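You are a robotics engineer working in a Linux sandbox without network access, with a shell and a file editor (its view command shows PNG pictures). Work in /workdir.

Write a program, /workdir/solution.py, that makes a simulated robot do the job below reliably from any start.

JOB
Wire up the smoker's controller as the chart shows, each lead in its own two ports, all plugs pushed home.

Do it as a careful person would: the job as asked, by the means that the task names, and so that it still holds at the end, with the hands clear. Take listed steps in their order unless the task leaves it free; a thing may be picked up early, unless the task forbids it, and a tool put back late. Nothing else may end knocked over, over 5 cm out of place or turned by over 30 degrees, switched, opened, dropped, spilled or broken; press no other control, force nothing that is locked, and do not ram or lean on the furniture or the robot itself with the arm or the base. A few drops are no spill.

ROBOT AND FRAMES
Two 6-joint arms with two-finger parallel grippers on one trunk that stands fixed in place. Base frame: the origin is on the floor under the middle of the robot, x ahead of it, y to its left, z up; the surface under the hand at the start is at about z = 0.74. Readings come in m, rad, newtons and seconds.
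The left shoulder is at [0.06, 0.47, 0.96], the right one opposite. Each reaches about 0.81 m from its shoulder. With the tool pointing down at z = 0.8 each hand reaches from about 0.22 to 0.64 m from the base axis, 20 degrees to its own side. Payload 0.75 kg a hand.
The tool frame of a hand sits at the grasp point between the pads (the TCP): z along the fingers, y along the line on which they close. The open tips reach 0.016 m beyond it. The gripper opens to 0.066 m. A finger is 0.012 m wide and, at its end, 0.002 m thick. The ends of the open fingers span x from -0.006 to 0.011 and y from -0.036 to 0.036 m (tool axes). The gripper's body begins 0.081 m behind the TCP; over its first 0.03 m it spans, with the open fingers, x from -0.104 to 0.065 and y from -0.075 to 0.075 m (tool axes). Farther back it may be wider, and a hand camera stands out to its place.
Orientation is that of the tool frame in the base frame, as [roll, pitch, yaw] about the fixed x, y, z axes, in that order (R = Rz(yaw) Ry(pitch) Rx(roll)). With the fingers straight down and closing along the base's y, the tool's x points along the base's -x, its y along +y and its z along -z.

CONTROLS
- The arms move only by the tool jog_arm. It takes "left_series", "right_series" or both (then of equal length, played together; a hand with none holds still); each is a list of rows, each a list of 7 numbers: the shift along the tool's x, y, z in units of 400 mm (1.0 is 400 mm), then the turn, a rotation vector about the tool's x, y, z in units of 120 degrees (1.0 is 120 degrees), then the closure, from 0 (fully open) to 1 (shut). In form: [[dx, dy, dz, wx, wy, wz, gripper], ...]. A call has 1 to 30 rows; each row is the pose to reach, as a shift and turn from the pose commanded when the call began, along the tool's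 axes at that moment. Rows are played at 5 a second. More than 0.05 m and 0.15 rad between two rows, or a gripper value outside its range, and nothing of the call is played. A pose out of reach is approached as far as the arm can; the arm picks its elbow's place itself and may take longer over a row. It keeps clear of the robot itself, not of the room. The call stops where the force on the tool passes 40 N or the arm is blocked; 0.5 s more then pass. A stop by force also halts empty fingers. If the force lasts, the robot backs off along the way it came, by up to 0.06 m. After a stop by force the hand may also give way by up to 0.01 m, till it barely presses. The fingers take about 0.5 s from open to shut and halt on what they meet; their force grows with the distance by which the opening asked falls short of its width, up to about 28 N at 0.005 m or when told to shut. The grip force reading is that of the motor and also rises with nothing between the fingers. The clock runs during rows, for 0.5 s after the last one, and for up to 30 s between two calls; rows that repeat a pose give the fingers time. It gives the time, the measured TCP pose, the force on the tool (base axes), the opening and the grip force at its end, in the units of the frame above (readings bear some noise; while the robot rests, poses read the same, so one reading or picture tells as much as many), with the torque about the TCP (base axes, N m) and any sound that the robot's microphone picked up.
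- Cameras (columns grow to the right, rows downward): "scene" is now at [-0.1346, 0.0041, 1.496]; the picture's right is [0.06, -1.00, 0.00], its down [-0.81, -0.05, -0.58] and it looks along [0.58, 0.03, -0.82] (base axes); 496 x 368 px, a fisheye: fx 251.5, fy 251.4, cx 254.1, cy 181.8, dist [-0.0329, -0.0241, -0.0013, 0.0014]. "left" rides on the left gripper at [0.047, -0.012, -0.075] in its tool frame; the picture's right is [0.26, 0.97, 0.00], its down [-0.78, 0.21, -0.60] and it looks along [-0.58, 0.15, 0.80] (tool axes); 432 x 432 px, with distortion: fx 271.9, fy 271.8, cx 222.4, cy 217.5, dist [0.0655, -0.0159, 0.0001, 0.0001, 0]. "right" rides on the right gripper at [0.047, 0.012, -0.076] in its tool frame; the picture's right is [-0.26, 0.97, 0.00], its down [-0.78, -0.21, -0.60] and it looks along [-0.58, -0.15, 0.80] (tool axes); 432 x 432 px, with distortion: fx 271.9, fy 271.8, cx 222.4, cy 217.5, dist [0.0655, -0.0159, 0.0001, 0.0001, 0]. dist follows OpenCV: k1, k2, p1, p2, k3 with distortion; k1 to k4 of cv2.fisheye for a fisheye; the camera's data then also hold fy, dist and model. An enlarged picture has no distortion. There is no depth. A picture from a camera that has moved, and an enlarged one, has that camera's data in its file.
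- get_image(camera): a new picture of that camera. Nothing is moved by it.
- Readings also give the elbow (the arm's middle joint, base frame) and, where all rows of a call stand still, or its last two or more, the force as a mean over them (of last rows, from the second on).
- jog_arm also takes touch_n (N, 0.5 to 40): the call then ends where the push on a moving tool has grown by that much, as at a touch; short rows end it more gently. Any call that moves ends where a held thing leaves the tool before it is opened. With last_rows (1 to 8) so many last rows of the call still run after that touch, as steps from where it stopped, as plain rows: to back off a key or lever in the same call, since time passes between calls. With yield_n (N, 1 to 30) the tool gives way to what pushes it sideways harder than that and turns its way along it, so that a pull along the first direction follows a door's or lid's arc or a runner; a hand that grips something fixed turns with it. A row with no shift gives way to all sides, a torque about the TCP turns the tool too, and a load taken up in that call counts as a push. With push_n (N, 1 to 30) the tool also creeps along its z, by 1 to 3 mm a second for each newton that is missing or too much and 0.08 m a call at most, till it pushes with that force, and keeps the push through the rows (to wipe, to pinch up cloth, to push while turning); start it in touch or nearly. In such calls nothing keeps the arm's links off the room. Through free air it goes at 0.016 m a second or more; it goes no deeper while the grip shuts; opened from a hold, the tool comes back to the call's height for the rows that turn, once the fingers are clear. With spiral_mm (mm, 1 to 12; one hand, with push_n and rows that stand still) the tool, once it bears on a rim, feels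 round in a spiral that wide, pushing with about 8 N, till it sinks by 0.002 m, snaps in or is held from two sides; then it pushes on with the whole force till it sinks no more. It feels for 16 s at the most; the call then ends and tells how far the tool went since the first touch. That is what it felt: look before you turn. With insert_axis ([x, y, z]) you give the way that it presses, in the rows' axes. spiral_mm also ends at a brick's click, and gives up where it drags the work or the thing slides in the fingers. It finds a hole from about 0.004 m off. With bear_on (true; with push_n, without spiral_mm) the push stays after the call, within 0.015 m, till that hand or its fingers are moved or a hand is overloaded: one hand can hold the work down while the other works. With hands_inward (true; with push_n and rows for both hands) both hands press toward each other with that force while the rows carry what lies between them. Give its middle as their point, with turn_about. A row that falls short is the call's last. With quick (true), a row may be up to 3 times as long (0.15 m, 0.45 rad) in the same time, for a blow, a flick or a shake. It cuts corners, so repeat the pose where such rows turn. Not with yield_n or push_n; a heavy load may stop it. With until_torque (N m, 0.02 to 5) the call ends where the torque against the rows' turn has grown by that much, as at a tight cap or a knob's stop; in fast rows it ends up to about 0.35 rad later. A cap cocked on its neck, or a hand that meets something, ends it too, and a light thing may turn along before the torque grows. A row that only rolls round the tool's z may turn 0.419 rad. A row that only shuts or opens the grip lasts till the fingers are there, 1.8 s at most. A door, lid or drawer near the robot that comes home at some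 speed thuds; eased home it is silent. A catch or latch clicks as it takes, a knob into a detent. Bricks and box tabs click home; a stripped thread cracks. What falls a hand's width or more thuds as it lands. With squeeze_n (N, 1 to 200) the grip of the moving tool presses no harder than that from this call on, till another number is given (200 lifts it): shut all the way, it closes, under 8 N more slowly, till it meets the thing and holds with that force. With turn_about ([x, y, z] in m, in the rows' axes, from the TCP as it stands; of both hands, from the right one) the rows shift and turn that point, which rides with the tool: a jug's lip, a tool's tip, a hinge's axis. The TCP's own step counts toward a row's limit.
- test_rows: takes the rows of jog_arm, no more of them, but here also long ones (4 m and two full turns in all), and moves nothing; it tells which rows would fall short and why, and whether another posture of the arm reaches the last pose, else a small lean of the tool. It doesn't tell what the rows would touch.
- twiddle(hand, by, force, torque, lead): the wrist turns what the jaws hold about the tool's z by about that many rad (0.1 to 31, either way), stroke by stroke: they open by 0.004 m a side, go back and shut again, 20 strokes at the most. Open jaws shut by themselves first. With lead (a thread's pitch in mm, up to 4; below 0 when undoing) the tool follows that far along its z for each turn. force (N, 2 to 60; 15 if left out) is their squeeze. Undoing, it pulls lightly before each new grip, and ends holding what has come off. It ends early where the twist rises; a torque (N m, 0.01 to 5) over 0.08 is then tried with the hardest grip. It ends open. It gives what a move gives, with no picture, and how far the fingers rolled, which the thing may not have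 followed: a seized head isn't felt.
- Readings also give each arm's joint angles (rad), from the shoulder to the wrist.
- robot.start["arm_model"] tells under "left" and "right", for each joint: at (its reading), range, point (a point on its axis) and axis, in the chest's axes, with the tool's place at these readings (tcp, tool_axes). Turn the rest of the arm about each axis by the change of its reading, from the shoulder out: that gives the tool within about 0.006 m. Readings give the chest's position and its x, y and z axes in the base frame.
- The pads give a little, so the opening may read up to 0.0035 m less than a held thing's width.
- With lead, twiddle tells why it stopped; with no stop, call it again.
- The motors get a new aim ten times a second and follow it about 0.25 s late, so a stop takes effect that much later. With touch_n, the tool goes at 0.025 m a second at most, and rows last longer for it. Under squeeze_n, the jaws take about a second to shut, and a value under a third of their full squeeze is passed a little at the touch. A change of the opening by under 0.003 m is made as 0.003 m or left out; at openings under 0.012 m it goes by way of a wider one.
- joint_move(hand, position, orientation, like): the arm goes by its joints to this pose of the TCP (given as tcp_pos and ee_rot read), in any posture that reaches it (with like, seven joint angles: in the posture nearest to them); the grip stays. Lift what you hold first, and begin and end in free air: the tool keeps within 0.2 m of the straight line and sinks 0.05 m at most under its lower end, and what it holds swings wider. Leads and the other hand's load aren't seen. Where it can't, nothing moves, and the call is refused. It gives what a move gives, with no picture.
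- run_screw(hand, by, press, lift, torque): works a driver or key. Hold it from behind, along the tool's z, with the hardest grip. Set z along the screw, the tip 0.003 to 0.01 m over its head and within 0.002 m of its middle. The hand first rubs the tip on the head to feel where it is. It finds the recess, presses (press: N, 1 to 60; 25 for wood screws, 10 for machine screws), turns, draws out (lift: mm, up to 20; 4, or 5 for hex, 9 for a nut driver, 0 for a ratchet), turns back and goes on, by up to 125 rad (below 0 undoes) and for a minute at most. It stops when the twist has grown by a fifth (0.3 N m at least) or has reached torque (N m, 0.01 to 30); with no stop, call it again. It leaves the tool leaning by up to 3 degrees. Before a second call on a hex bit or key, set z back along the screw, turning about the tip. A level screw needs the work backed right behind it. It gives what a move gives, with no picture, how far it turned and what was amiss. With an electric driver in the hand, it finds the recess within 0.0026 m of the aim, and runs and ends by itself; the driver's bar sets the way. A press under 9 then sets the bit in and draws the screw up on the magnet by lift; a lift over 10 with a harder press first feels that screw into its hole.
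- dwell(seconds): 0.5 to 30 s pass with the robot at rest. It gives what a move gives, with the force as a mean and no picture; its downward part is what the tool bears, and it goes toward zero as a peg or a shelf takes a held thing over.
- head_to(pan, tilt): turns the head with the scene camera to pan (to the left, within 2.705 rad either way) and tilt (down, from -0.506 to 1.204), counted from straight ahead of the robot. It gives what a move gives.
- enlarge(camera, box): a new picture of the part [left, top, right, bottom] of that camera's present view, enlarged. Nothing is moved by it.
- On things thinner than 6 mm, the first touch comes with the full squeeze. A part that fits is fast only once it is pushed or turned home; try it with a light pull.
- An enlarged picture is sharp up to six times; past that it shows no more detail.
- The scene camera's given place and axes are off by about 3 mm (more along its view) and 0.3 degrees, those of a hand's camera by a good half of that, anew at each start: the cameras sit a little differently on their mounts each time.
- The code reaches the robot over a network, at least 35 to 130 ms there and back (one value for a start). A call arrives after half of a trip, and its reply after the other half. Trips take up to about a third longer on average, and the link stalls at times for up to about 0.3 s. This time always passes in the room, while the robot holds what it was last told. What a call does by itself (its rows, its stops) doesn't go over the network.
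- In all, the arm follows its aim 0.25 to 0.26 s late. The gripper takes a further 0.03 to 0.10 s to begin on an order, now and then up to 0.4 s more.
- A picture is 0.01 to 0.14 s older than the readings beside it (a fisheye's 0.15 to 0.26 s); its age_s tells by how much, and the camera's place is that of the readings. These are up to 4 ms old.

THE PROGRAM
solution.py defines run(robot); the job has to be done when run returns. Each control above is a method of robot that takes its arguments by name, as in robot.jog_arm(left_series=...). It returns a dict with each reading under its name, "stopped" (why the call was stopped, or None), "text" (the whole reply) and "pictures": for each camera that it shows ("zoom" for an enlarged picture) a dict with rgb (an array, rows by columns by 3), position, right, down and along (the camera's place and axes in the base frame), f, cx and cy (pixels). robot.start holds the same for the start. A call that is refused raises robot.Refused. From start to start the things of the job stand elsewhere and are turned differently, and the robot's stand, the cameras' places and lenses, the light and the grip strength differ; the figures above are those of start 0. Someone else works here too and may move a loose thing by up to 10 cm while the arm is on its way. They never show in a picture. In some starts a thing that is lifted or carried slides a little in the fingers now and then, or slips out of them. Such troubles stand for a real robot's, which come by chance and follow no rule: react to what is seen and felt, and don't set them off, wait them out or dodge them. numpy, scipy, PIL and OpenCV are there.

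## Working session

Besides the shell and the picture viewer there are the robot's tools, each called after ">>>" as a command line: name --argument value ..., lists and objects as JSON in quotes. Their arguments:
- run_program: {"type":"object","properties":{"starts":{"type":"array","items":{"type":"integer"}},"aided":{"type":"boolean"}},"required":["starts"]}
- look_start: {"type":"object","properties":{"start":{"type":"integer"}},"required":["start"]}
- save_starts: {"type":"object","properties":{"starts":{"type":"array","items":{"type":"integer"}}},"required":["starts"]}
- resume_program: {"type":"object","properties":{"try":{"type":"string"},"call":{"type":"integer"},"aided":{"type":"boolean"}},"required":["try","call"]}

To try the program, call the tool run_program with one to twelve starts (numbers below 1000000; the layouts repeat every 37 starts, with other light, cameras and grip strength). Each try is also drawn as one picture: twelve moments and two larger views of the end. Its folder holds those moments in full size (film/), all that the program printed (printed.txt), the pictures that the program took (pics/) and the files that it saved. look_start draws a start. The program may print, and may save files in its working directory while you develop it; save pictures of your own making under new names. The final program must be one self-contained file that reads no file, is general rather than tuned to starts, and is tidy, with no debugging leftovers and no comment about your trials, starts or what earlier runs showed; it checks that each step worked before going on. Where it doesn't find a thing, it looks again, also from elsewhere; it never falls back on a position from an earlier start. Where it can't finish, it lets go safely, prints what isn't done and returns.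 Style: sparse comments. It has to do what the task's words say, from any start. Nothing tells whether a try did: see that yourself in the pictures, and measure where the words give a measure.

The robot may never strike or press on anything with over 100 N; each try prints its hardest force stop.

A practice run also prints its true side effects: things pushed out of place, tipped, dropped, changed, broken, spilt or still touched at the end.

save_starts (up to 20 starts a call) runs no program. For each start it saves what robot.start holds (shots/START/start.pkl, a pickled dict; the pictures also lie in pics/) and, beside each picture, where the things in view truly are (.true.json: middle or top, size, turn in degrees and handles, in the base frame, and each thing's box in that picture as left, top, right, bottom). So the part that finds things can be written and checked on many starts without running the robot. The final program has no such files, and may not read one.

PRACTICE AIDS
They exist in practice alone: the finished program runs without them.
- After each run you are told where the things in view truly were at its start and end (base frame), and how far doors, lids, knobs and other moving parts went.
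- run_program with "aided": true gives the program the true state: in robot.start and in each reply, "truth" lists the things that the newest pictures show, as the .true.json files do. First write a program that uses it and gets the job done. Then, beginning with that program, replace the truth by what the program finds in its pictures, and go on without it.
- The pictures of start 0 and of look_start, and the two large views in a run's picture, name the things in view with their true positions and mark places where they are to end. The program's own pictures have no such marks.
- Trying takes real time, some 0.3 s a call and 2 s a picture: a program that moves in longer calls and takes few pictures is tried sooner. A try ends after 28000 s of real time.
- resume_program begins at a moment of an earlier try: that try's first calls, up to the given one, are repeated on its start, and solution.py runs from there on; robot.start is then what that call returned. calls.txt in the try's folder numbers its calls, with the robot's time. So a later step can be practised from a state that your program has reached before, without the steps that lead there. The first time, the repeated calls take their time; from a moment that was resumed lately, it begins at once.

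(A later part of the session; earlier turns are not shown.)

```bash
cd /workdir; cat src/04_locate.py src/05_plugs.py src/06_chart.py
```

```text
# Where a hand's camera stands, told from the marks on the board

MARKS = ([(p, 0.007, 0.007) for p in PORTS]
         + [(p + [0.0265, side * 0.012, 0], 0.0115, 0.016) for p in PORTS[:6] for side in (-1, 1)]
         + [(p + [0.0265, 0, 0], 0.015, 0.011) for p in PORTS[6:]]
         + [(np.array([0.083, y, UNIT_TOP]), 0.011, 0.02) for y in (0.085, 0.052, -0.004)])


def finger_corners(width):
    """Two fingers, each as a tip and a root of four corners, in tool axes."""
    ends = ((0.016, -0.003, 0.007, 0.003), (-0.057, -0.028, 0.028, 0.022))
    return np.array([[[x, side * (width / 2 + y), z] for z, x0, x1, thick in ends for x in (x0, x1) for y in (0, thick)]
                     for side in (1, -1)])


def detail(img):
    return blur(img, 0.8) - blur(img, 4)


def rough_place(view, board):
    """Slide, turn and raise the camera till the print on the board's top faces lines up."""
    step, pad, best = 0.002, 40, (0.0, view.T)
    start, mid = view.T, view.on_plane(view.size * [0.5, 0.35], BOX_TOP)
    grey, faces = blur(gray(view.rgb), 1.2), []
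    for z, blocks in ((BOX_TOP, BOXES), (UNIT_TOP, [UNIT])):
        cells = grid(-0.02, 0.1, -0.34, 0.34, step, z)
        top = np.float32(sum(within(cells, b) for b in blocks))
        faces.append((apply(board.T, grid(-0.02 - pad * step, 0.1 + pad * step, -0.34 - pad * step, 0.34 + pad * step, step, z)),
                      top, top * detail(gray(board.paint(cells, z)))))
    for yaw in rad(np.arange(-12, 13, 3)):
        for rise in (-0.04, -0.02, 0, 0.02, 0.04):
            view.T = pose(rz(yaw), mid - rz(yaw) @ mid + UP * rise) @ start
            agree, energy = 0, 1e4
            for field, top, pattern in faces:
                seen = cv2.erode(view.sample(field, view.free)[0], np.ones((5, 5), np.uint8))
                img = detail(view.sample(field, grey)[0]) * seen
                agree = agree + cv2.matchTemplate(img, pattern, cv2.TM_CCORR)
                energy = energy + cv2.matchTemplate(img * img, top, cv2.TM_CCORR)
            fit, (c, r) = summit(agree / np.sqrt(np.abs(energy)))
            if fit > best[0]:
                best = fit, shifted(view.T, board.T[:3, :3] @ [r - pad, c - pad, 0] * step)
    view.T = best[1]


def match_marks(view, board, reach):
    found, due, step, grey = [], 0, 0.0005 if reach < 0.005 else 0.001, gray(view.rgb)
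    for centre, hx, hy in MARKS:
        cells = grid(-hx, hx, -hy, hy, step, 0) + centre
        corners = apply(board.T, cells[[0, 0, -1, -1], [0, -1, 0, -1]])
        away = apply(board.T, centre) - view.eye
        if not view.inside(view.project(corners), 2).all() or -unit(away)[2] < 0.2 or away @ view.T[:3, 2] < 0.02:
            continue
        if view.sample(apply(board.T, cells), view.free)[0].mean() < 0.9:
            continue
        due += 1
        field = grid(-hx - reach, hx + reach, -hy - reach, hy + reach, step, 0) + centre
        soft = max(0.5 * step * view.f / norm(away), 0.4)
        img = blur(view.sample(apply(board.T, field), blur(grey, soft))[0], 0.7)
        pattern = blur(gray(board.paint(cells, centre[2])), 0.7)
        fit, (c, r) = summit(cv2.matchTemplate(img, pattern, cv2.TM_CCOEFF_NORMED))
        if fit > 0.7:
            seen = centre + np.array([reach - r * step, reach - c * step, 0])
            found.append((apply(board.T, centre), view.project(apply(board.T, seen)), 0.15 + 0.0001 * view.f / norm(away)))
    return found, due


def locate(view, board, doubt, reaches, share):
    """Correct the view's pose on the marks; gives the covariance of the result, or None."""
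    start, x = view.T, np.zeros(6)
    doubt = np.repeat(doubt, 3)
    for reach in reaches:
        found, due = match_marks(view, board, reach)
        if len(found) < 3:
            view.T = start
            return None
        pts, uv, sigma = (np.array(a) for a in zip(*found))

        def misfit(x, slack):
            return np.r_[((view.project(pts, start @ nudge(x)) - uv) / (sigma[:, None] * slack)).ravel(), x / doubt]

        for slack in (10, 3, 1):
            sol = least_squares(misfit, x, x_scale=0.01, loss='cauchy', f_scale=2, args=(slack,))
            x = sol.x
        view.T = start @ nudge(x)
    good = norm(sol.fun[:-6].reshape(-1, 2), axis=1) < 4
    view.dbg = pts, sol.fun[:-6].reshape(-1, 2) * sigma[:, None], uv, good, due
    if good.sum() < max(3, share * due):
        view.T = start
        return None
    return np.linalg.inv(sol.jac.T @ sol.jac + np.diag(0.01 / doubt ** 2))



def find_ring(view, place, radius, light, reach):
    """The middle of the ring round a port, ranged by its width; gives how much of it is seen, and the place."""
    step, half, grey = 0.00015, 0.00033, gray(view.rgb)
    edges = ((-half, 1), (half, -1 if light else 1))
    cells = grid(-reach - 0.0048, reach + 0.0048, -reach - 0.0048, reach + 0.0048, step, 0) + place
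    slopes = np.array(np.gradient(blur(view.sample(cells, grey)[0], 1.3)))
    slopes /= norm(slopes, axis=0) + 0.25
    offsets = np.mgrid[-32:33, -32:33] * step
    r, best = norm(offsets, axis=0) + 1e-9, (-1.0, None, radius)
    for size in radius * np.array([0.93, 1, 1.07]):
        band = sum(sign * np.exp(-((r - size - d) / 0.0002) ** 2) for d, sign in edges)
        patterns = np.float32(offsets / r * band / np.abs(band).sum())
        fit, (col, row) = summit(sum(cv2.matchTemplate(a, b, cv2.TM_CCORR) for a, b in zip(slopes, patterns)))
        if fit > best[0]:
            best = fit, cells[32, 32] - np.array([row, col, 0]) * step, size
    fit, centre, size = best
    turns = np.linspace(0, 2 * np.pi, 72, endpoint=False)
    spokes = np.array([heading(a + bearing(place - view.eye)) for a in turns])
    along = np.arange(-30, 31) * 0.00004
    slope = np.gradient(blur(view.sample(centre + spokes[:, None] * (size + along[:, None]), grey)[0], (1.5)), axis=1)
    score = sum(sign * ndimage.shift(slope, (0, -d / 0.00004), order=1) for d, sign in edges)
    score = blur(score, 1.5)[:, 14:-14]
    found, terms = along[14:-14][score.argmax(1)], np.c_[spokes[:, :2], np.ones(72), np.cos(turns) ** 2]
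    sol = least_squares(lambda x: np.r_[terms @ x - found / 0.00008, x[3] / 2], np.zeros(4), loss='cauchy')
    x = sol.x * 0.00008
    seen = centre + np.r_[x[:2], 0]
    view.dbg = fit, size + x[2], seen
    return fit * (np.mean(np.abs(sol.fun[:72]) < 2) > 0.55), view.eye + (seen - view.eye) * radius / (size + x[2])

# Plugs

RADIUS, BODY, RELIEF = 0.0075, 0.028, 0.01
LYING = TABLE + RADIUS
COLOURS = {'red': (-1, 12, 0.35), 'orange': (22, 8, 0.5), 'yellow': (50, 9, 0.42),
           'green': (130, 35, 0.22), 'blue': (221, 16, 0.35), 'purple': (266, 24, 0.25)}


def white_point(rgb):
    px = rgb.reshape(-1, 3).astype(np.float32)
    px = px[(px.min(1) > 30) & (px.max(1) < 245)]
    return np.median(px / px.mean(1, keepdims=True), 0)


def colour_map(rgb, colour):
    hue, width, least = COLOURS[colour]
    h, s, v = cv2.split(cv2.cvtColor(blur(rgb, 0.7) / 255, cv2.COLOR_RGB2HSV))
    off = np.abs((h - hue + 180) % 360 - 180)
    return np.clip((width - off) / 3 + 0.5, 0, 1) * np.clip((s - least) / 0.12 + 0.5, 0, 1) * np.clip(s * v / 0.025 - 0.7, 0, 1)


class Plug:
    def __init__(self, colour, centre, axis, fit=0.0):
        self.colour, self.centre, self.axis, self.fit = colour, np.array(centre, float), unit(axis), fit

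    @property
    def face(self):
        return self.centre + self.axis * BODY / 2

    def moved(self, T):
        return Plug(self.colour, apply(T, self.centre), T[:3, :3] @ self.axis, self.fit)

    def rims(self):
        u, v = across(self.axis)
        a = np.linspace(0, 2 * np.pi, 36, endpoint=False)[:, None]
        ring = np.cos(a) * u + np.sin(a) * v
        return np.vstack([self.face - self.axis * s + ring * (0.99 * RADIUS - r)
                          for s, r in ((0, 0), (BODY - 0.001, 0), (BODY, 0.001))])


def resting(plug, pin):
    """How far a plug is from lying on the table, flat or propped on its pin."""
    sine, cosine = plug.axis[2], norm(plug.axis[:2])
    height = max(RADIUS * cosine + BODY / 2 * (np.hypot(sine, 0.03) - 0.03), 0.002 * cosine - (BODY / 2 + pin) * sine)
    off = np.array([(plug.centre[2] - TABLE - height) / 0.001, sine / 0.1])
    return np.sign(off) * np.sqrt(np.log1p(off ** 2))


def plug_patterns():
    """What a lying plug looks like from above at 1 mm a cell, for every turn."""
    cells = grid(-0.03, 0.03, -0.03, 0.03, 0.001, 0)
    out = []
    for turn in rad(np.arange(0, 360, 6)):
        ahead, aside = np.moveaxis(cells @ rz(turn), 2, 0)[:2]
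        s, t = np.abs(ahead), np.abs(aside)
        body = (s < 0.0135) & (t > 0.003) & (t < 0.007)
        tail = (ahead < -0.016) & (s < 0.027) & (t < 0.0025)
        flanks = (s < 0.0135) & (t > 0.0085) & (t < 0.0125)
        nose = (ahead > 0.016) & (s < 0.025) & (t < 0.006)
        shoulders = (ahead < -0.017) & (s < 0.027) & (t > 0.0055) & (t < 0.009)
        parts = ((body, 0.85), (tail, 0.15), (flanks, -0.5), (nose, -0.25), (shoulders, -0.1))
        out.append((turn, np.float32(sum(w * m / m.sum() for m, w in parts))))
    return out


PATTERNS = plug_patterns()


def lead_mask(img, colour):
    mask = colour_map(img, colour)
    strength = blur(np.ptp(img, axis=2), 0.7) * (mask > 0.3)
    return mask * np.clip((strength / (ndimage.maximum_filter(strength, 9) + 1e-3) - 0.35) / 0.2, 0, 1)


def spot_plugs(mask, cells, colour):
    """Plugs in a colour mask of a level plane sampled at 1 mm, the clearest first."""
    mask = np.pad(blur(mask, 0.8), 38)
    thick, found = blur(mask, 4.5), []
    for r, c in np.argwhere((thick == ndimage.maximum_filter(thick, 9)) & (thick > 0.5)):
        crop = mask[max(r - 38, 0):r + 39, max(c - 38, 0):c + 39]
        if crop.shape != (77, 77):
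            continue
        scores = [cv2.matchTemplate(crop, pattern, cv2.TM_CCORR) for _, pattern in PATTERNS]
        k = int(np.argmax([s.max() for s in scores]))
        dr, dc = np.unravel_index(scores[k].argmax(), scores[k].shape)
        centre = cells[0, 0] - np.array([r + dr - 46, c + dc - 46, 0]) * 0.001
        found.append(Plug(colour, centre, heading(PATTERNS[k][0]), scores[k].max()))
    kept = []
    for p in sorted(found, key=lambda p: -p.fit):
        if p.fit > 0.56 and all(norm(p.centre - k.centre) > 0.015 for k in kept):
            kept.append(p)
    return kept


def crossings_under(masks, colour):
    """How many times other leads break this one's mask by lying over it."""
    others = ndimage.binary_dilation(np.max([m for c, m in masks.items() if c != colour], 0) > 0.4, iterations=3)
    labels, _ = ndimage.label(masks[colour] > 0.35, np.ones((3, 3)))
    parts = [k for k in np.unique(labels[others]) if k and np.sum(labels == k) > 30]
    return max(len(parts) - 1, 0)


def outline(uv):
    order = cv2.convexHull(np.float32(uv), returnPoints=False).ravel()
    edges = np.roll(uv[order], -1, 0) - uv[order]
    order, edges = order[norm(edges, axis=1) > 1e-3], edges[norm(edges, axis=1) > 1e-3]
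    normals = edges[:, ::-1] * [1, -1] / norm(edges, axis=1, keepdims=True)
    return order, edges, normals * np.sign(np.sum(normals * (uv[order] - uv.mean(0))))


def beyond(uv, pts):
    """How far pixels lie outside the convex outline of others."""
    order, _, normals = outline(uv)
    return (pts @ normals.T - (normals * uv[order]).sum(1)).max(1)


def plug_edges(view, plug, mask, img, reach):
    rims = plug.rims()
    uv = view.project(rims)
    order, edges, normals = outline(uv)
    run = np.r_[0, np.cumsum(norm(edges, axis=1))]
    at = np.linspace(0, run[-1], 160, endpoint=False)
    k = np.searchsorted(run, at, 'right') - 1
    t = ((at - run[k]) / (run[k + 1] - run[k]))[:, None]
    pts, normals = uv[order[k]] + edges[k] * t, normals[k]
    scale = view.f / norm(plug.centre - view.eye)
    stride = max(0.5, scale * 0.00005)
    steps = np.arange(-1, 1.001, 1 / (round(max(reach * scale, 2) / stride) + 5))
    steps = steps / (steps[1] - steps[0]) * stride
    lines = np.float32(pts[:, None] + normals[:, None] * steps[:, None])
    inner, colours = (cv2.remap(a, lines, None, cv2.INTER_LINEAR) for a in (mask, img))
    change = norm(colours[:, 7:-3] - colours[:, 3:-7], axis=2)
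    score = np.sqrt(change) * np.clip(2 * (inner[:, :-10] - inner[:, 10:]), 0, 1)
    j = np.clip(score.argmax(1), 1, score.shape[1] - 2)
    a, b, c = (score[np.arange(len(j)), j + d] for d in (-1, 0, 1))
    offset = steps[5 + j] + stride * np.clip(0.5 * (a - c) / np.minimum(a - 2 * b + c, -1e-9), -1, 1)
    tail = plug.centre - plug.axis * BODY / 2
    u, v = across(plug.axis)
    neck = view.project(np.array([tail - plug.axis * s + 0.0048 * (np.cos(a) * u + np.sin(a) * v)
                                  for s in (-0.002, RELIEF) for a in np.arange(0, 6.2, 0.52)]))
    ok = (b > 2.5) & view.inside(lines).all(1) & (beyond(neck, pts) > 0)
    return (pts + normals * offset[:, None])[ok]


def fit_plug(view, plug, prior, reaches=(0.004, 0.002, 0.0008, 0.0005)):
    """Lay the body's outline on the picture; the result's fit is the share of it that is seen."""
    mask, img = colour_map(view.rgb / view.white, plug.colour), blur(view.rgb, 0.7)
    u, v = across(plug.axis)
    scale = view.f / norm(plug.centre - view.eye)

    def placed(x):
        return Plug(plug.colour, plug.centre + x[:3], plug.axis + u * x[3] + v * x[4])

    x = np.zeros(5)
    for reach in reaches:
        edge = plug_edges(view, placed(x), mask, img, reach)
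        if len(edge) < 30:
            return Plug(plug.colour, plug.centre, plug.axis, 0.0)
        sigma = 0.3 + scale * (0.0001 + 0.1 * reach)

        def misfit(x):
            off = beyond(view.project(placed(x).rims()), edge) / sigma
            return np.r_[np.sign(off) * np.sqrt(np.log1p(off ** 2)) * 0.5, prior(placed(x))]

        x = least_squares(misfit, x, x_scale=[0.001] * 3 + [0.03] * 2, max_nfev=15).x
    result = placed(x)
    view.dbg = edge
    result.fit = np.sum(np.abs(beyond(view.project(result.rims()), edge)) < 0.6 + scale * 0.0003) / 160
    return result



# The chart

def stripes(view, board):
    """The two ends of each colour's stripe behind the board, in pixels, the top row first."""
    edge = view.project(apply(board.T, [[0.1, -0.3, PLANK], [0.1, 0.3, PLANK]]))[:, 1].max()
    found = []
    for colour in COLOURS:
        mask = colour_map(view.rgb / view.white, colour) > 0.5
        mask[int(np.clip(edge, 0, view.size[1])):] = False
        labels, count = ndimage.label(mask)
        lines = []
        for k in np.flatnonzero(np.bincount(labels.ravel())[1:] > 30) + 1:
            uv = np.argwhere(labels == k)[:, ::-1]
            _, spread, axes = np.linalg.svd(uv - uv.mean(0), full_matrices=False)
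            way = axes[0] * np.sign(axes[0, 0])
            run = np.percentile((uv - uv.mean(0)) @ way, [1, 99])
            if spread[0] > 7 * spread[1] and way[0] > 0.8 and 0.06 < np.ptp(run) / view.f < 0.25:
                lines.append((colour, uv.mean(0) + run[:, None] * way))
        found += lines
    if not found:
        return []
    groups = [[b for b in found if (np.abs(b[1] - a[1]).mean(0) < np.array([0.03, 0.17]) * view.f).all()] for a in found]
    return sorted(max(groups, key=len), key=lambda stripe: stripe[1][:, 1].mean())


def glyphs(patch, light):
    """The print in a patch, cut to its own bounds and brought to one size."""
    ink = (patch - np.median(patch)) * (1 if light else -1)
    rows, columns = np.nonzero(ink > 0.45 * np.percentile(ink, 99) + 1e-6)
    if len(rows) < 20:
        return np.zeros(24 * 64)
    ink = blur(cv2.resize(ink[rows.min():rows.max() + 1, columns.min():columns.max() + 1], (64, 24)), 1.2)
    return unit(ink.ravel() - ink.mean())


def read_chart(view, board):
    """Each colour's two ports, by likeness of the chart's print to the print beside the ports."""
    rows = stripes(view, board)
    colours = [colour for colour, _ in rows]
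    if len(rows) < 5 or len(set(colours)) < len(rows):
        return None
    ends = np.float32([[u, 40 * k + 40] for k in range(len(rows)) for u in (50, 250)])
    H = cv2.findHomography(ends, np.float32([uv for _, uv in rows]).reshape(-1, 2), cv2.RANSAC, 3.0)[0]
    if H is None:
        return None
    flat = cv2.warpPerspective(gray(view.rgb), H, (420, 280), flags=cv2.INTER_LINEAR | cv2.WARP_INVERSE_MAP)
    colours += [colour for colour in COLOURS if colour not in colours]  # a hidden last row takes what is left
    wiring = {colour: [] for colour in colours}
    for first, columns, half, light in ((0, slice(275, 375), 0.027, False), (6, slice(14, 42), 0.012, True)):
        printed = [glyphs(gray(board.paint(grid(0.015, 0.0375, -half, half, 0.0005, 0) + port, port[2])), light)
                   for port in PORTS[first:first + 6]]
        charted = [glyphs(flat[40 * k + 17:40 * k + 46, columns], light) for k in range(6)]
        likeness = np.array(charted) @ np.array(printed).T
        view.dbg = getattr(view, 'dbg', []) + [likeness]
        match = linear_sum_assignment(-likeness)[1]
        if np.sum((likeness.argmax(1) == match) & (likeness.max(1) > 0.55)) < 5:
            return None
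        for colour, k in zip(colours, match):
            wiring[colour].append(first + int(k))
    return wiring
```

```bash
cd /workdir; cat dev/rec.py dev/main.py dev/build.sh dev/sum.sh dev/ed.py dev/load.py dev/pick.py dev/rows.py dev/harvest.py dev/ev.py; ls runs | tail -20; ls dev
```

```text
# ---- dev only: recording and replay
import pickle as _pk, os as _os
class Rec:
    n0 = 0
    def __init__(s, robot, replay=None, upto=0):
        s.robot, s.Refused, s.log, s.queue = robot, getattr(robot, 'Refused', KeyError), [], []
        if replay:
            old = _pk.load(open(replay, 'rb'))
            s.log.append(old[0]); s.start = s.unpack(old[0][2]); s.queue = old[1:1 + upto]
        else:
            s.start = robot.start; s.log.append(('start', {}, s.pack(robot.start)))
    def pack(s, r):
        r = dict(r); r['pictures'] = {k: dict(p, rgb=cv2.imencode('.png', p['rgb'])[1]) for k, p in r.get('pictures', {}).items()}; return r
    def unpack(s, r):
        r = dict(r); r['pictures'] = {k: dict(p, rgb=cv2.imdecode(p['rgb'], 1)) for k, p in r['pictures'].items()}; return r
    def __getattr__(s, name):
        def call(**k):
            if s.queue:
                e = s.queue.pop(0); assert e[0] == name, ('replay mismatch', len(s.log), e[0], name)
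                s.log.append(e); return s.unpack(e[2])
            if s.robot is None: raise SystemExit('end of replay')
            r = getattr(s.robot, name)(**k); s.log.append((name, k, s.pack(r))); return r
        return call
    @property
    def n(s): return len(s.log) - 1 + s.n0
    def save(s): _pk.dump(s.log, open('log.pkl', 'wb'))
def say(*a):
    print(*[np.array2string(np.asarray(x, float), precision=4 if np.abs(x).max() < 2 else 1, suppress_small=True, max_line_width=200).replace('  ', ' ') if isinstance(x, (np.ndarray, list, float, np.floating)) else x for x in a], flush=True)
_MINE = ('Job', 'Arm', 'Board', 'Room', 'View', 'Plug', 'Grip', 'Move')
class _Save(_pk.Pickler):
    def persistent_id(s, o):
        if isinstance(o, Rec): return 'ROBOT'
        if isinstance(o, type) and o.__name__ in _MINE: return o.__name__
def mark(job):
    if not isinstance(job.robot, Rec) or job.robot.robot is None: return
    n = max(i for i, e in enumerate(job.robot.log) if e[0] in ('jog_arm', 'dwell', 'head_to', 'start')) + job.robot.n0
    sheets = job.board.sheets; job.board.sheets = {z: np.uint8(np.round(v)) for z, v in sheets.items()}
    keep, job.mishaps = job.mishaps, None
    with open(f'state_{n}.pkl', 'wb') as f: _Save(f).dump(job)
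    job.mishaps = keep
    job.board.sheets = sheets; print('MARK', n, 't', round(job.robot.log[n - job.robot.n0][2].get('time', 0)), flush=True)
def restore(path, robot):
    class _Load(_pk.Unpickler):
        def persistent_load(s, k): return robot if k == 'ROBOT' else globals()[k]
    job = _Load(open(path, 'rb')).load(); job.board.sheets = {z: np.float32(v) for z, v in job.board.sheets.items()}
    job.mishaps = (Trouble, robot.Refused, ValueError, cv2.error)
    for k, v in dict(sighted={}, seatings=[0] * 12).items(): job.__dict__.setdefault(k, v)
    return job

RESUME = None
def run(robot):
    rec = Rec(robot); job = None
    try:
        if RESUME:
            rec.n0 = RESUME[1]
            job = restore(f'/workdir/runs/{RESUME[0]}/state_{RESUME[1]}.pkl', rec)
        else:
            job = Job(rec)
            job.prepare()
        job.wire()
        print('DONE')
    except Trouble as t:
        print('GAVE UP', t); job.let_go(); job.report()
    finally:
        rec.save()
        print('\n' * 2100)
#!/bin/bash
cd /workdir; cat src/0*.py dev/rec.py "$@" > solution.py; python3 -m py_compile solution.py && echo built
#!/bin/bash
# short account of runs
for d in /workdir/runs/$1_start${2:-*}; do echo "== $(basename $d)"; python3 - $d <<'P'
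import sys,re
out=''
for l in open(sys.argv[1]+'/printed.txt'):
    l=l.rstrip(); w=l.split()
    if not w: continue
    if w[0]=='MOVE':
        m=re.match(r'MOVE (\d+) (\w)\w+ (\w\w\w)\w* \[(.*?)\] port (\w+) \[(.*?)\] (\S+) ?(\w*)',l)
        xy=[float(x) for x in m[4].split()]; a=[round(float(x)) for x in m[6].split()]
        out+=f'\n{m[1]} {m[2]} {m[3]} {xy[0]:.2f},{xy[1]:.2f} p{m[5]} {a} {"flip" if m[7]=="-1" else ""}{m[8]}'.replace(', ',' ')
    elif w[0]=='dab': out+='.'
    elif w[0]=='ring' and float(w[1])<0.55: out+='?'
    elif w[0]=='lay': out+=' L'+w[4]
    elif w[0]=='seated': out+=' '+w[1][0]+'%.1f'%float(l.split('[')[1].split(']')[0].split()[2])
    elif w[0] in('Trying','GAVE','DONE','Traceback') or 'Error' in w[0]: out+=' !'+l.replace('Trying again: the ','')[:70]
    elif w[0]=='inspect': last=l
print(out.strip())
P
done
class Ed:
    def __init__(s,name): import glob; s.p=glob.glob(f'/workdir/src/{name}*')[0]; s.s=open(s.p).read()
    def sub(s,old,new,cnt=1):
        assert s.s.count(old)>=1,old
        s.s=s.s.replace(old,new) if cnt==0 else s.s.replace(old,new,cnt); s.save(); return s
    def block(s,start,end,new):
        a=s.s.index(start); b=s.s.index(end,a+1) if end else len(s.s); s.s=s.s[:a]+new+s.s[b:]; s.save(); return s
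    def save(s): open(s.p,'w').write(s.s)
import sys, pickle, glob, time; sys.path.insert(0,'/workdir/dev')
from mont import mont
for _f in sorted(glob.glob('/workdir/src/0*.py')): exec(compile(open(_f).read(),_f,'exec'))
np.set_printoptions(precision=4,suppress=True,linewidth=170)
exec(open('/workdir/dev/rec.py').read())
def record(run): return pickle.load(open(glob.glob(f'/workdir/runs/{run}')[0]+'/log.pkl','rb'))
class Feed:
    "serves the recorded reply number i to whatever is asked"
    def __init__(s,L): s.L=L; s.start=Rec.unpack(s,L[0][2]); s.i=0
    def __getattr__(s,n): return lambda **k: Rec.unpack(s,s.L[s.i][2])
def hand_view(job,i):
    L=job.robot.L; arm=job.arms[L[i][1]['camera']]
    j=max(k for k in range(i) if 'left_tcp_pos' in L[k][2]); arm.read(L[j][2]); job.robot.i=i
    return arm.look() if L[i][0]=='get_image' else arm.look(np.array([[0,0,0.]]))
def replay_board(run):
    L=record(run); rec=Rec(None,glob.glob(f'/workdir/runs/{run}')[0]+'/log.pkl',10**6); job=Job(rec); job.find_board()
    job.robot=Feed(L)
    for a in job.arms.values(): a.robot=job.robot
    return job,L
def old_board(s):
    L=record(f'011_start{s}'); wide=View(L[0]['pic']); white=white_point(wide.rgb)
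    V=[View(e['pic']) for e in L]
    b=Board(spot_board(wide)[1],V[1:4])
    for v in V: v.white=white; v.T=v.given@b.camera_error
    return b,V,L
def harvested(pattern,kind):
    out=[]
    for f in sorted(glob.glob(f'/workdir/dev/h_{pattern}.pkl')):
        for e in pickle.load(open(f,'rb')):
            if e['kind']==kind:
                v=View.__new__(View); v.__dict__.update(e['view']); e['view']=v; e['run']=f.split('h_')[1][:-4]
                e['given']=Plug(*e['given']); e['seen']=e['seen'] and Plug(*e['seen']); out.append(e)
    return out
"""pick.py cols size run:idx,idx run:idx ... (idx may be 'bN' = last hand picture before call N)"""
import sys,pickle,glob,cv2,numpy as np
sys.path.insert(0,'/workdir/dev'); from mont import mont
ims,lab=[],[]
for a in sys.argv[3:]:
    run,sel=a.split(':'); r,s=run.split('_'); L=pickle.load(open(f'/workdir/runs/{r}_start{s}/log.pkl','rb'))
    for t in sel.split(','):
        if t[0]=='b': idx=[max(i for i in range(1,min(int(t[1:]),len(L))) if L[i][2]['pictures'] and L[i][1]['camera']!='scene')]
        elif t[0]=='s': idx=[i for i in range(1,min(int(t[1:-1])+1,len(L))) if L[i][2]['pictures'] and L[i][1]['camera']=='scene'][-3:]; idx=[idx['lmr'.index(t[-1])]]
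        elif '-' in t: x,y=map(int,t.split('-')); idx=[i for i in range(x,min(y+1,len(L))) if L[i][2]['pictures'] and L[i][1]['camera']!='scene']
        else: idx=[int(t)]
        for i in idx: ims.append((255*(cv2.imdecode(list(L[i][2]['pictures'].values())[0]['rgb'],1)[...,::-1]/255.)**0.8).astype(np.uint8)); lab.append(f'{s}:{i}')
mont(ims,int(sys.argv[1]),int(sys.argv[2]),labels=lab); print(len(ims))
"""rows.py RUN_startS call : where the rows of a call were to take the hand (board frame)"""
exec(open('/workdir/dev/load.py').read())
L=record(sys.argv[1]); st=sorted(glob.glob(f'/workdir/runs/{sys.argv[1]}/state_*'))[0]
job=restore(st,Feed(L)) if False else None
class R: Refused=KeyError
job=restore(st,R)
for n in map(int,sys.argv[2:]):
    e=L[n]; hand='left' if 'left_series' in e[1] else 'right'; arm=job.arms[hand]
    j=max(k for k in range(n) if hand+'_tcp_pos' in L[k][2]); arm.read(L[j][2]); T0=arm.T
    print(n,e[2]['stopped'],e[2].get('heard'))
    for k,row in enumerate([[0]*7]+e[1][hand+'_series']):
        T=T0@pose(rotm(np.array(row[3:6])*rad(120)),np.array(row[:3])*0.4)
        f=job.board.local(apply(T,finger_points(0.024))); p=job.board.local(apply(T,PALM[hand]))
        if k<14: print(k,job.board.local(T[:3,3]).round(3),'z',T[:3,2].round(2),'gap f %.3f p %.3f'%(gap(f,ARCHES),gap(p,ARCHES)))
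"""harvest.py RUN S : replay a run with its own program and keep what in_hand / standing were shown"""
import sys,pickle,io,contextlib,time
DIR=f'/workdir/runs/{sys.argv[1]}_start{sys.argv[2]}'
exec(compile(open(DIR+'/solution.py').read(),'sol','exec'))
def mark(j): pass
def say(*a): pass
out=[]
_look=Arm.look
def look(s,*a):
    s.last=_look(s,*a); return s.last
Arm.look=look
def wrapit(name):
    f=getattr(Job,name)
    def g(s,arm,plug,*a):
        r=None; arm.last=None
        try:
            r=f(s,arm,plug,*a); return r
        finally:
            v=arm.last
            if v is not None:
                out.append(dict(kind=name,args=a,n=s.robot.n,hand=arm.hand,view={k:x for k,x in v.__dict__.items() if k not in('dbg','free')},tool=arm.tool(v.q),width=arm.width,
                            given=(plug.colour,plug.centre,plug.axis),seen=r and (r.colour,r.centre,r.axis,r.fit),ports=s.board.ports,pins=s.board.pins.copy(),mouth=getattr(s,'mouth',None)))
    setattr(Job,name,g)
wrapit('in_hand'); wrapit('standing'); wrapit('sight')
_sm=Job.see_mouth
def sm(s,*a):
    r=_sm(s,*a)
    if r is not None: s.mouth=r
    return r
Job.see_mouth=sm
Job.inspect_=Job.inspect
t=time.time()
job=Job(Rec(None,DIR+'/log.pkl',10**6))
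try: job.prepare(); job.wire()
except (Trouble,SystemExit,AssertionError) as e: print('end',repr(e)[:100])
pickle.dump(out,open(f'/workdir/dev/h_{sys.argv[1]}_{sys.argv[2]}.pkl','wb')); print(len(out),job.robot.n,time.time()-t)
exec(open('/workdir/dev/load.py').read())
from types import SimpleNamespace as NS
WIR={'orange': [1, 6], 'red': [0, 7], 'yellow': [3, 8], 'purple': [2, 9], 'blue': [5, 10], 'green': [4, 11]}
def say(*a): pass
kind=sys.argv[1]; last=None
for e in harvested(sys.argv[2],kind):
    job=NS(board=NS(pins=e['pins'],ports=e['ports']),wiring=WIR)
    arm=NS(look=lambda *a:e['view'],width=e['width'],T=e['tool'],tool=lambda q:e['tool'])
    g,o=e['given'],e['seen']
    try:
        if kind=='sight':
            if e['args'][0]<0.05 and last: g=last
            elif e['args'][0]>0.05: g.fit=0.9
            last=r=Job.sight(job,arm,g,*e['args']); f=lambda p:f'{p.centre[0]:.3f},{p.centre[1]:.3f},{p.centre[2]:.4f} h{np.degrees(bearing(p.axis)):.0f} i{np.degrees(np.arcsin(p.axis[2])):.0f}'
            if o is None or norm(r.centre-o.centre)>0.0025 or norm(r.axis-o.axis)>0.1 or abs(r.axis[2])>0.15: print(e['run'],e['n'],g.colour[:3],o and f(o),'->',f(r))
        elif kind=='in_hand':
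            r=Job.in_hand(job,arm,g); f=lambda p:f'{np.round(p.centre*1000,1)} t{np.degrees(np.arcsin(p.axis[2])):.0f} {p.fit:.2f}'
            if o is None or norm(r.centre-o.centre)>0.001 or norm(r.axis-o.axis)>0.03: print(e['run'],e['n'],g.colour[:3],f(g),'|',o and f(o),'->',f(r))
        else:
            port=norm(e['ports']-g.face,axis=1).argmin(); m=e['mouth'] if norm(e['mouth']-e['ports'][port])<0.01 else e['ports'][port]
            r=Job.standing(job,arm,g,m); f=lambda p:f'{np.round((p.face-m)*1000,1)} {p.fit:.2f}'
            if o is None or norm(r.centre-o.centre)>0.0007 or r.face[2]-m[2]>0.001: print(e['run'],e['n'],g.colour[:3],port,o and f(o),'->',f(r))
    except Trouble as t: print(e['run'],e['n'],g.colour[:3],'TROUBLE',t); last=None
015_start0
016_start0
017_start0
018_start0
019_start0
019_start2
019_start5
019_start7
020_start0
020_start11
020_start2
020_start5
020_start7
020_start9
021_start1
021_start10
021_start3
021_start4
021_start6
021_start8
arm.py
ba.py
base.py
build.sh
cal5.pkl
cal5b.pkl
e1.py
e2.py
e3.py
e4.py
e5.py
e6.py
ed.py
ev.py
h_020_0.pkl
h_020_11.pkl
h_020_2.pkl
h_020_5.pkl
h_020_7.pkl
h_020_9.pkl
harvest.py
ih.py
kin.py
layouts.pkl
load.py
main.py
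mock.py
mont.py
p2.py
pick.py
plot.py
ports.py
pushes.py
rec.py
rows.py
show.py
su.py
sum.sh
t.py
t2.py
tl.py
virt.py
vis.py
x1.py
x2.py
x3.py
x4.py
```

```bash
cd /workdir; dev/sum.sh 021 1; grep -n "MARK 5[0-9][0-9]" runs/021_start1/printed.txt | head; sed -n '/MOVE 5[0-9][0-9] /,$p' runs/021_start1/printed.txt | grep -v '^$' | tail -75 | cut -c1-200
```

```text
== 021_start1
63 r gre 0.32,-0.43 p4 [40 0 -40 20]  L0.17. T-0.4
99 r gre 0.42,-0.31 pNone [0 15 0 0] 
121 r gre 0.29,-0.28 p11 [40 0 0 0] . T-0.6
160 r blu 0.38,-0.07 p5 [40 0 -20 40]  L0.17. T-0.2
194 r blu 0.33,-0.50 p10 [40 0 0 0] . T-0.2
228 l yel 0.33,0.01 p8 [40 0 -20 40]  L0.17. T-0.4
272 r yel 0.39,-0.11 p3 [24 -15 0 0] ... T2.9
324 r yel 0.51,-0.20 p3 [40 0 0 0] UNPLUG. T4.3
359 r yel 0.51,-0.20 p3 [40 0 0 0] UNPLUG.. T6.4
404 r yel 0.51,-0.20 p3 [40 0 0 0] UNPLUG !yellow plug has slipped out.
426 l yel 0.52,-0.03 p8 [40 -20 -20 40] UNPLUG !left arm stopped in row 4 (left hand): the arm was blocked; the comman
447 r ora 0.38,-0.42 p6 [40 0 20 -40]  L0.17. T-0.6
482 l ora 0.33,0.15 p1 [24 0 0 0] . T0.3
517 l red 0.48,0.46 p0 [40 -15 50 -10]  L0.17. T0.2
554 l red 0.33,0.37 p7 [32 0 -10 0] . T-0.2
593 r yel 0.45,-0.04 p8 [40 0 -10 40]  L0.17. T-0.5
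629 r yel 0.44,-0.09 p3 [40 15 0 0]  !yellow plug is not in plain view where it was.
640 r yel 0.44,-0.09 p3 [32 0 0 0]  !yellow plug is not in plain view where it was.
651 r yel 0.44,-0.09 p3 [24 0 0 0]  !yellow plug is not in plain view where it was.
662 r yel 0.44,-0.09 p3 [40 30 0 0]  !yellow plug is not in plain view where it was.
673 r yel 0.44,-0.09 p3 [32 15 0 0]  !yellow plug is not in plain view where it was.
685 r yel 0.44,-0.09 pNone [0 -15 0 0]  !right arm refused to move: row 1 steps farther than a row can; nothing !GAVE UP the right hand does not get clear
267:MARK 511 t 674
288:MARK 548 t 724
310:MARK 587 t 780
 stands 0.725 [ 0.5182 0.2103 -0.1984]
 seated True [ 0.5182 0.2103 -0.1984] [ 0.0006 -0.0329 -0.9995]
Leaving another way: the left arm stopped in row 11 (left hand): the force on the tool passed its limit at 40 N (the readings are from after the stop); the commanded pose is now the measured one.
MARK 587 t 780
The orange plug has come out of its port.
The orange plug has come out of its port.
inspect 1:0.00/0.0 0:0.58/2.0 11:0.83/-0.3 10:0.69/-0.2 6:0.00/0.0 7:0.83/2.4 4:0.51/-0.7 5:0.79/-0.3
survey yel0:0.531/-0.246/-174/0.83,0.450/-0.042/6/0.84 pur0:0.298/0.415/84/0.95,0.315/0.080/-90/0.94
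options yel:2.2 pur:2.6
MOVE 593 right yellow [ 0.4505 -0.042 ] port 8 [ 40.  0. -10. 40.] 1 
 sight 3 0.8812 [ 0.4461 -0.0424 0.7477] [ 0.9943 0.1052 -0.0177]
 sight 3 0.8375 [ 0.4444 -0.0427 0.7475] [ 0.9988 -0.0469 -0.0111]
 sight 3 0.8187 [ 0.4408 -0.0433 0.7477] [ 0.9757 -0.2188 -0.0147]
 down [40. 0.] 0.034 [0.5122 0.3746 1.7822] [ 7.9 16.1 -5.3]
 in hand 7 0.5875 [-2.5 0.3 9.4] [ 1.1 39.8] 0.0139
 lay 45 30 -20 0.17 37 12
 in hand 1 0.6375 [-2.7 0.3 9.4] [-0.4 42.2] 0.0139
 ring 0.9287 [0.1999 0.3053 0.9039]
 ring 0.9283 [0.3835 0.3172 0.5997]
 in hand 1 0.5625 [-2.5 0.4 9.2] [ 0.3 39.7] 0.0139
 dab [0. 0.] [ 0.2 -0.6 -2.3]
  push 7 [ 0.1 -0.  4.9] [-0.9 -6.3 11.1] 
  push 11 [ 0.0991 -0.1177 -1.1577] [ 4.7 6.7 15.2] snap
 stands 0.7125 [ 0.2515 -0.0272 -0.4737]
 seated True [ 0.2515 -0.0272 -0.4737] [ 0.002 0.009 -1.  ]
MARK 623 t 836
inspect 0:0.59/2.1 11:0.83/-0.3 10:0.68/-0.2 7:0.76/2.3 8:0.80/-0.2 4:0.47/-0.7 5:0.78/-0.3
survey yel0:0.436/-0.087/-54/0.95 pur0:0.298/0.415/84/0.95,0.315/0.080/-90/0.94
options yel:-8.3 pur:1.8
MOVE 629 right yellow [ 0.4365 -0.087 ] port 3 [40. 15. 0. 0.] 1 
Trying again: the yellow plug is not in plain view where it was.
MARK 634 t 845
inspect 0:0.57/2.5 11:0.83/-0.3 10:0.68/-0.2 7:0.76/2.4 8:0.80/-0.3 4:0.47/-0.7 5:0.78/-0.3
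survey yel0:0.436/-0.087/-54/0.95 pur0:0.298/0.415/84/0.95,0.315/0.080/-90/0.93
options yel:-7.1 pur:1.8
MOVE 640 right yellow [ 0.4365 -0.087 ] port 3 [32. 0. 0. 0.] 1 
Trying again: the yellow plug is not in plain view where it was.
MARK 645 t 853
inspect 0:0.58/2.0 11:0.84/-0.3 10:0.68/-0.3 7:0.77/2.3 8:0.80/-0.2 4:0.47/-0.7 5:0.78/-0.3
survey yel0:0.436/-0.087/-54/0.95 pur0:0.298/0.415/84/0.95,0.315/0.080/-90/0.94
options yel:-4.8 pur:1.8
MOVE 651 right yellow [ 0.4365 -0.087 ] port 3 [24. 0. 0. 0.] 1 
Trying again: the yellow plug is not in plain view where it was.
MARK 656 t 860
inspect 0:0.56/2.1 11:0.83/-0.2 10:0.68/-0.2 7:0.76/2.3 8:0.79/-0.2 4:0.47/-0.7 5:0.78/-0.3
survey yel0:0.436/-0.087/-54/0.95 pur0:0.298/0.415/84/0.95,0.315/0.080/-90/0.94
options yel:-2.3 pur:1.8
MOVE 662 right yellow [ 0.4365 -0.087 ] port 3 [40. 30. 0. 0.] 1 
Trying again: the yellow plug is not in plain view where it was.
MARK 667 t 872
inspect 0:0.59/2.0 11:0.83/-0.3 10:0.68/-0.2 7:0.76/2.4 8:0.81/-0.2 4:0.47/-0.7 5:0.79/-0.3
survey yel0:0.436/-0.087/-54/0.95 pur0:0.298/0.415/84/0.95,0.315/0.080/-90/0.94
options yel:-1.3 pur:1.8
MOVE 673 right yellow [ 0.4365 -0.087 ] port 3 [32. 15. 0. 0.] 1 
Trying again: the yellow plug is not in plain view where it was.
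MARK 679 t 883
inspect 0:0.59/2.0 11:0.83/-0.2 10:0.70/-0.3 7:0.76/2.4 8:0.80/-0.3 4:0.47/-0.7 5:0.78/-0.3
survey yel0:0.436/-0.087/-54/0.95 pur0:0.298/0.415/84/0.95,0.315/0.080/-90/0.94
options yel:0.8 pur:1.8
MOVE 685 right yellow [ 0.4365 -0.087 ] port None [ 0. -15.  0.  0.] 1 
Trying again: the right arm refused to move: row 1 steps farther than a row can; nothing moved.
Leaving another way: the right arm refused to move: row 1 steps farther than a row can; nothing moved.
Leaving another way: the right arm refused to move: row 1 steps farther than a row can; nothing moved.
Leaving another way: the right arm refused to move: row 1 steps farther than a row can; nothing moved.
Leaving another way: the right arm refused to move: row 1 steps farther than a row can; nothing moved.
GAVE UP the right hand does not get clear
Leaving another way: the right arm refused to move: row 1 steps farther than a row can; nothing moved.
Leaving another way: the right arm refused to move: row 1 steps farther than a row can; nothing moved.
Leaving another way: the right arm refused to move: row 1 steps farther than a row can; nothing moved.
Leaving another way: the right arm refused to move: row 1 steps farther than a row can; nothing moved.
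Not done: the orange plug is not home in its box.
Not done: the orange plug is not home in the controller.
Not done: the yellow plug is not home in its box.
Not done: the purple plug is not home in its box.
Not done: the purple plug is not home in the controller.
```

```bash
cd /workdir; python3 - <<'E'
import pickle,numpy as np
L=pickle.load(open('runs/021_start1/log.pkl','rb'))
print(len(L))
for i in list(range(578,600))+list(range(620,len(L))):
    e=L[i]
    if e[0]=='jog_arm':
        h='left' if 'left_series' in e[1] else 'right'
        r=e[2]; print(i,h,len(e[1][h+'_series']),np.round(r[h+'_tcp_pos'],3),np.round(np.delete(r[h+'_joint angles'],2),2),r['stopped'],r.get('heard'))
    else: print(i,e[0],e[1].get('camera'))
E
```

```text
688
578 left 4 [0.514 0.023 0.825] [ 0.98  0.87  1.34 -1.46  0.69  1.95] None None
579 left 4 [0.514 0.023 0.821] [ 0.98  0.88  1.34 -1.46  0.68  1.96] None snap
580 left 5 [0.513 0.022 0.821] [ 0.98  0.88  1.34 -1.47  0.68  1.96] None None
581 left 3 [0.514 0.022 0.822] [ 0.98  0.88  1.34 -1.48  0.68  1.96] None None
582 enlarge left
583 left 5 [0.453 0.031 0.857] [ 1.07  0.7   1.57 -1.5   0.75  2.06] None None
584 left 25 [0.511 0.316 0.924] [ 0.61  0.35  1.75 -0.89  1.    1.18] stopped in row 11 (left hand): the force on the tool passed its limit at 40 N (the readings are from after the stop); the commanded pose is now the measured one pop
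585 left 24 [0.536 0.047 0.814] [ 0.93  0.9   1.32 -1.47  0.7   1.96] None pop
586 left 6 [0.535 0.045 0.854] [ 0.93  0.82  1.32 -1.34  0.72  1.78] None None
587 left 25 [0.296 0.534 1.043] [-0.29 -0.39  2.02  0.02  1.49 -0.28] None None
588 enlarge scene
589 enlarge scene
590 enlarge scene
591 enlarge scene
592 enlarge scene
593 enlarge scene
594 right 27 [ 0.435 -0.043  0.83 ] [ 1.02  0.68  1.49 -0.86  0.71 -1.58] None None
595 right 3 [ 0.435 -0.042  0.83 ] [ 1.02  0.68  1.49 -0.86  0.71 -1.59] None None
596 enlarge right
597 right 4 [ 0.431 -0.046  0.782] [ 1.02  0.77  1.5  -0.91  0.65 -1.49] None None
598 enlarge right
599 right 3 [ 0.428 -0.045  0.76 ] [ 1.04  0.85  1.42 -0.89  0.75 -1.38] None None
620 right 3 [ 0.507 -0.027  0.812] [ 1.    0.99  1.02 -0.96  0.98  1.7 ] None None
621 enlarge right
622 right 5 [ 0.452 -0.018  0.853] [ 1.09  0.84  1.18 -0.96  1.04  1.75] None None
623 right 23 [ 0.298 -0.532  1.043] [-0.32 -0.39  2.02  0.08  1.48 -0.3 ] None None
624 enlarge scene
625 enlarge scene
626 enlarge scene
627 enlarge scene
628 enlarge scene
629 enlarge scene
630 right 30 [ 0.193 -0.502  1.179] [-1.02 -1.08  2.02  0.5   1.65 -0.83] None None
631 right 6 [ 0.194 -0.501  1.178] [-1.04 -1.08  2.03  0.52  1.66 -0.85] None None
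632 right 3 [ 0.194 -0.502  1.179] [-1.05 -1.08  2.03  0.53  1.66 -0.85] None None
633 enlarge right
634 right 12 [ 0.194 -0.501  1.179] [-0.98 -1.08  2.03  0.5   1.63 -0.81] None None
635 enlarge scene
636 enlarge scene
637 enlarge scene
638 enlarge scene
639 enlarge scene
640 enlarge scene
641 right 30 [ 0.193 -0.503  1.178] [-1.02 -1.08  2.03  0.51  1.65 -0.83] None None
642 right 4 [ 0.193 -0.502  1.178] [-1.02 -1.08  2.03  0.51  1.64 -0.83] None None
643 right 3 [ 0.193 -0.502  1.178] [-1.02 -1.08  2.03  0.51  1.64 -0.83] None None
644 enlarge right
645 right 17 [ 0.148 -0.534  1.076] [-1.76 -1.17  2.34  0.53  1.8  -1.49] None None
646 enlarge scene
647 enlarge scene
648 enlarge scene
649 enlarge scene
650 enlarge scene
651 enlarge scene
652 right 30 [ 0.149 -0.533  1.076] [-1.74 -1.17  2.34  0.53  1.8  -1.48] None None
653 right 10 [ 0.149 -0.533  1.076] [-1.74 -1.17  2.34  0.53  1.8  -1.48] None None
654 right 3 [ 0.149 -0.533  1.076] [-1.74 -1.17  2.34  0.53  1.8  -1.48] None None
655 enlarge right
656 right 19 [ 0.156 -0.514  1.069] [-1.45 -1.25  2.38  0.47  1.71 -1.24] None None
657 enlarge scene
658 enlarge scene
659 enlarge scene
660 enlarge scene
661 enlarge scene
662 enlarge scene
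663 right 30 [ 0.154 -0.515  1.067] [-1.42 -1.26  2.39  0.45  1.69 -1.23] None None
664 right 5 [ 0.154 -0.516  1.067] [-1.43 -1.26  2.39  0.45  1.69 -1.23] None None
665 right 3 [ 0.154 -0.515  1.066] [-1.44 -1.26  2.39  0.45  1.7  -1.24] None None
666 enlarge right
667 right 21 [ 0.469 -1.005  1.307] [-1.09  0.75  0.26  1.    0.79 -1.25] None None
668 enlarge scene
669 enlarge scene
670 enlarge scene
671 enlarge scene
672 enlarge scene
673 enlarge scene
674 right 30 [ 0.324 -1.109  1.141] [-1.44  1.04  0.25  1.43  1.12 -2.37] None None
675 right 17 [ 0.324 -1.109  1.139] [-1.44  1.05  0.24  1.42  1.13 -2.37] None None
676 right 3 [ 0.324 -1.11   1.133] [-1.44  1.05  0.25  1.43  1.13 -2.38] None None
677 enlarge right
678 right 30 [ 0.326 -1.11   1.128] [-1.44  1.05  0.27  1.44  1.13 -2.38] None None
679 right 2 [ 0.344 -1.106  1.075] [-1.41  1.02  0.46  1.43  1.13 -2.26] None None
680 enlarge scene
681 enlarge scene
682 enlarge scene
683 enlarge scene
684 enlarge scene
685 enlarge scene
686 left 3 [0.292 0.534 1.044] [-0.29 -0.41  2.03  0.03  1.5  -0.29] None None
687 right 3 [ 0.345 -1.105  1.076] [-1.41  1.02  0.46  1.43  1.13 -2.25] None None
```

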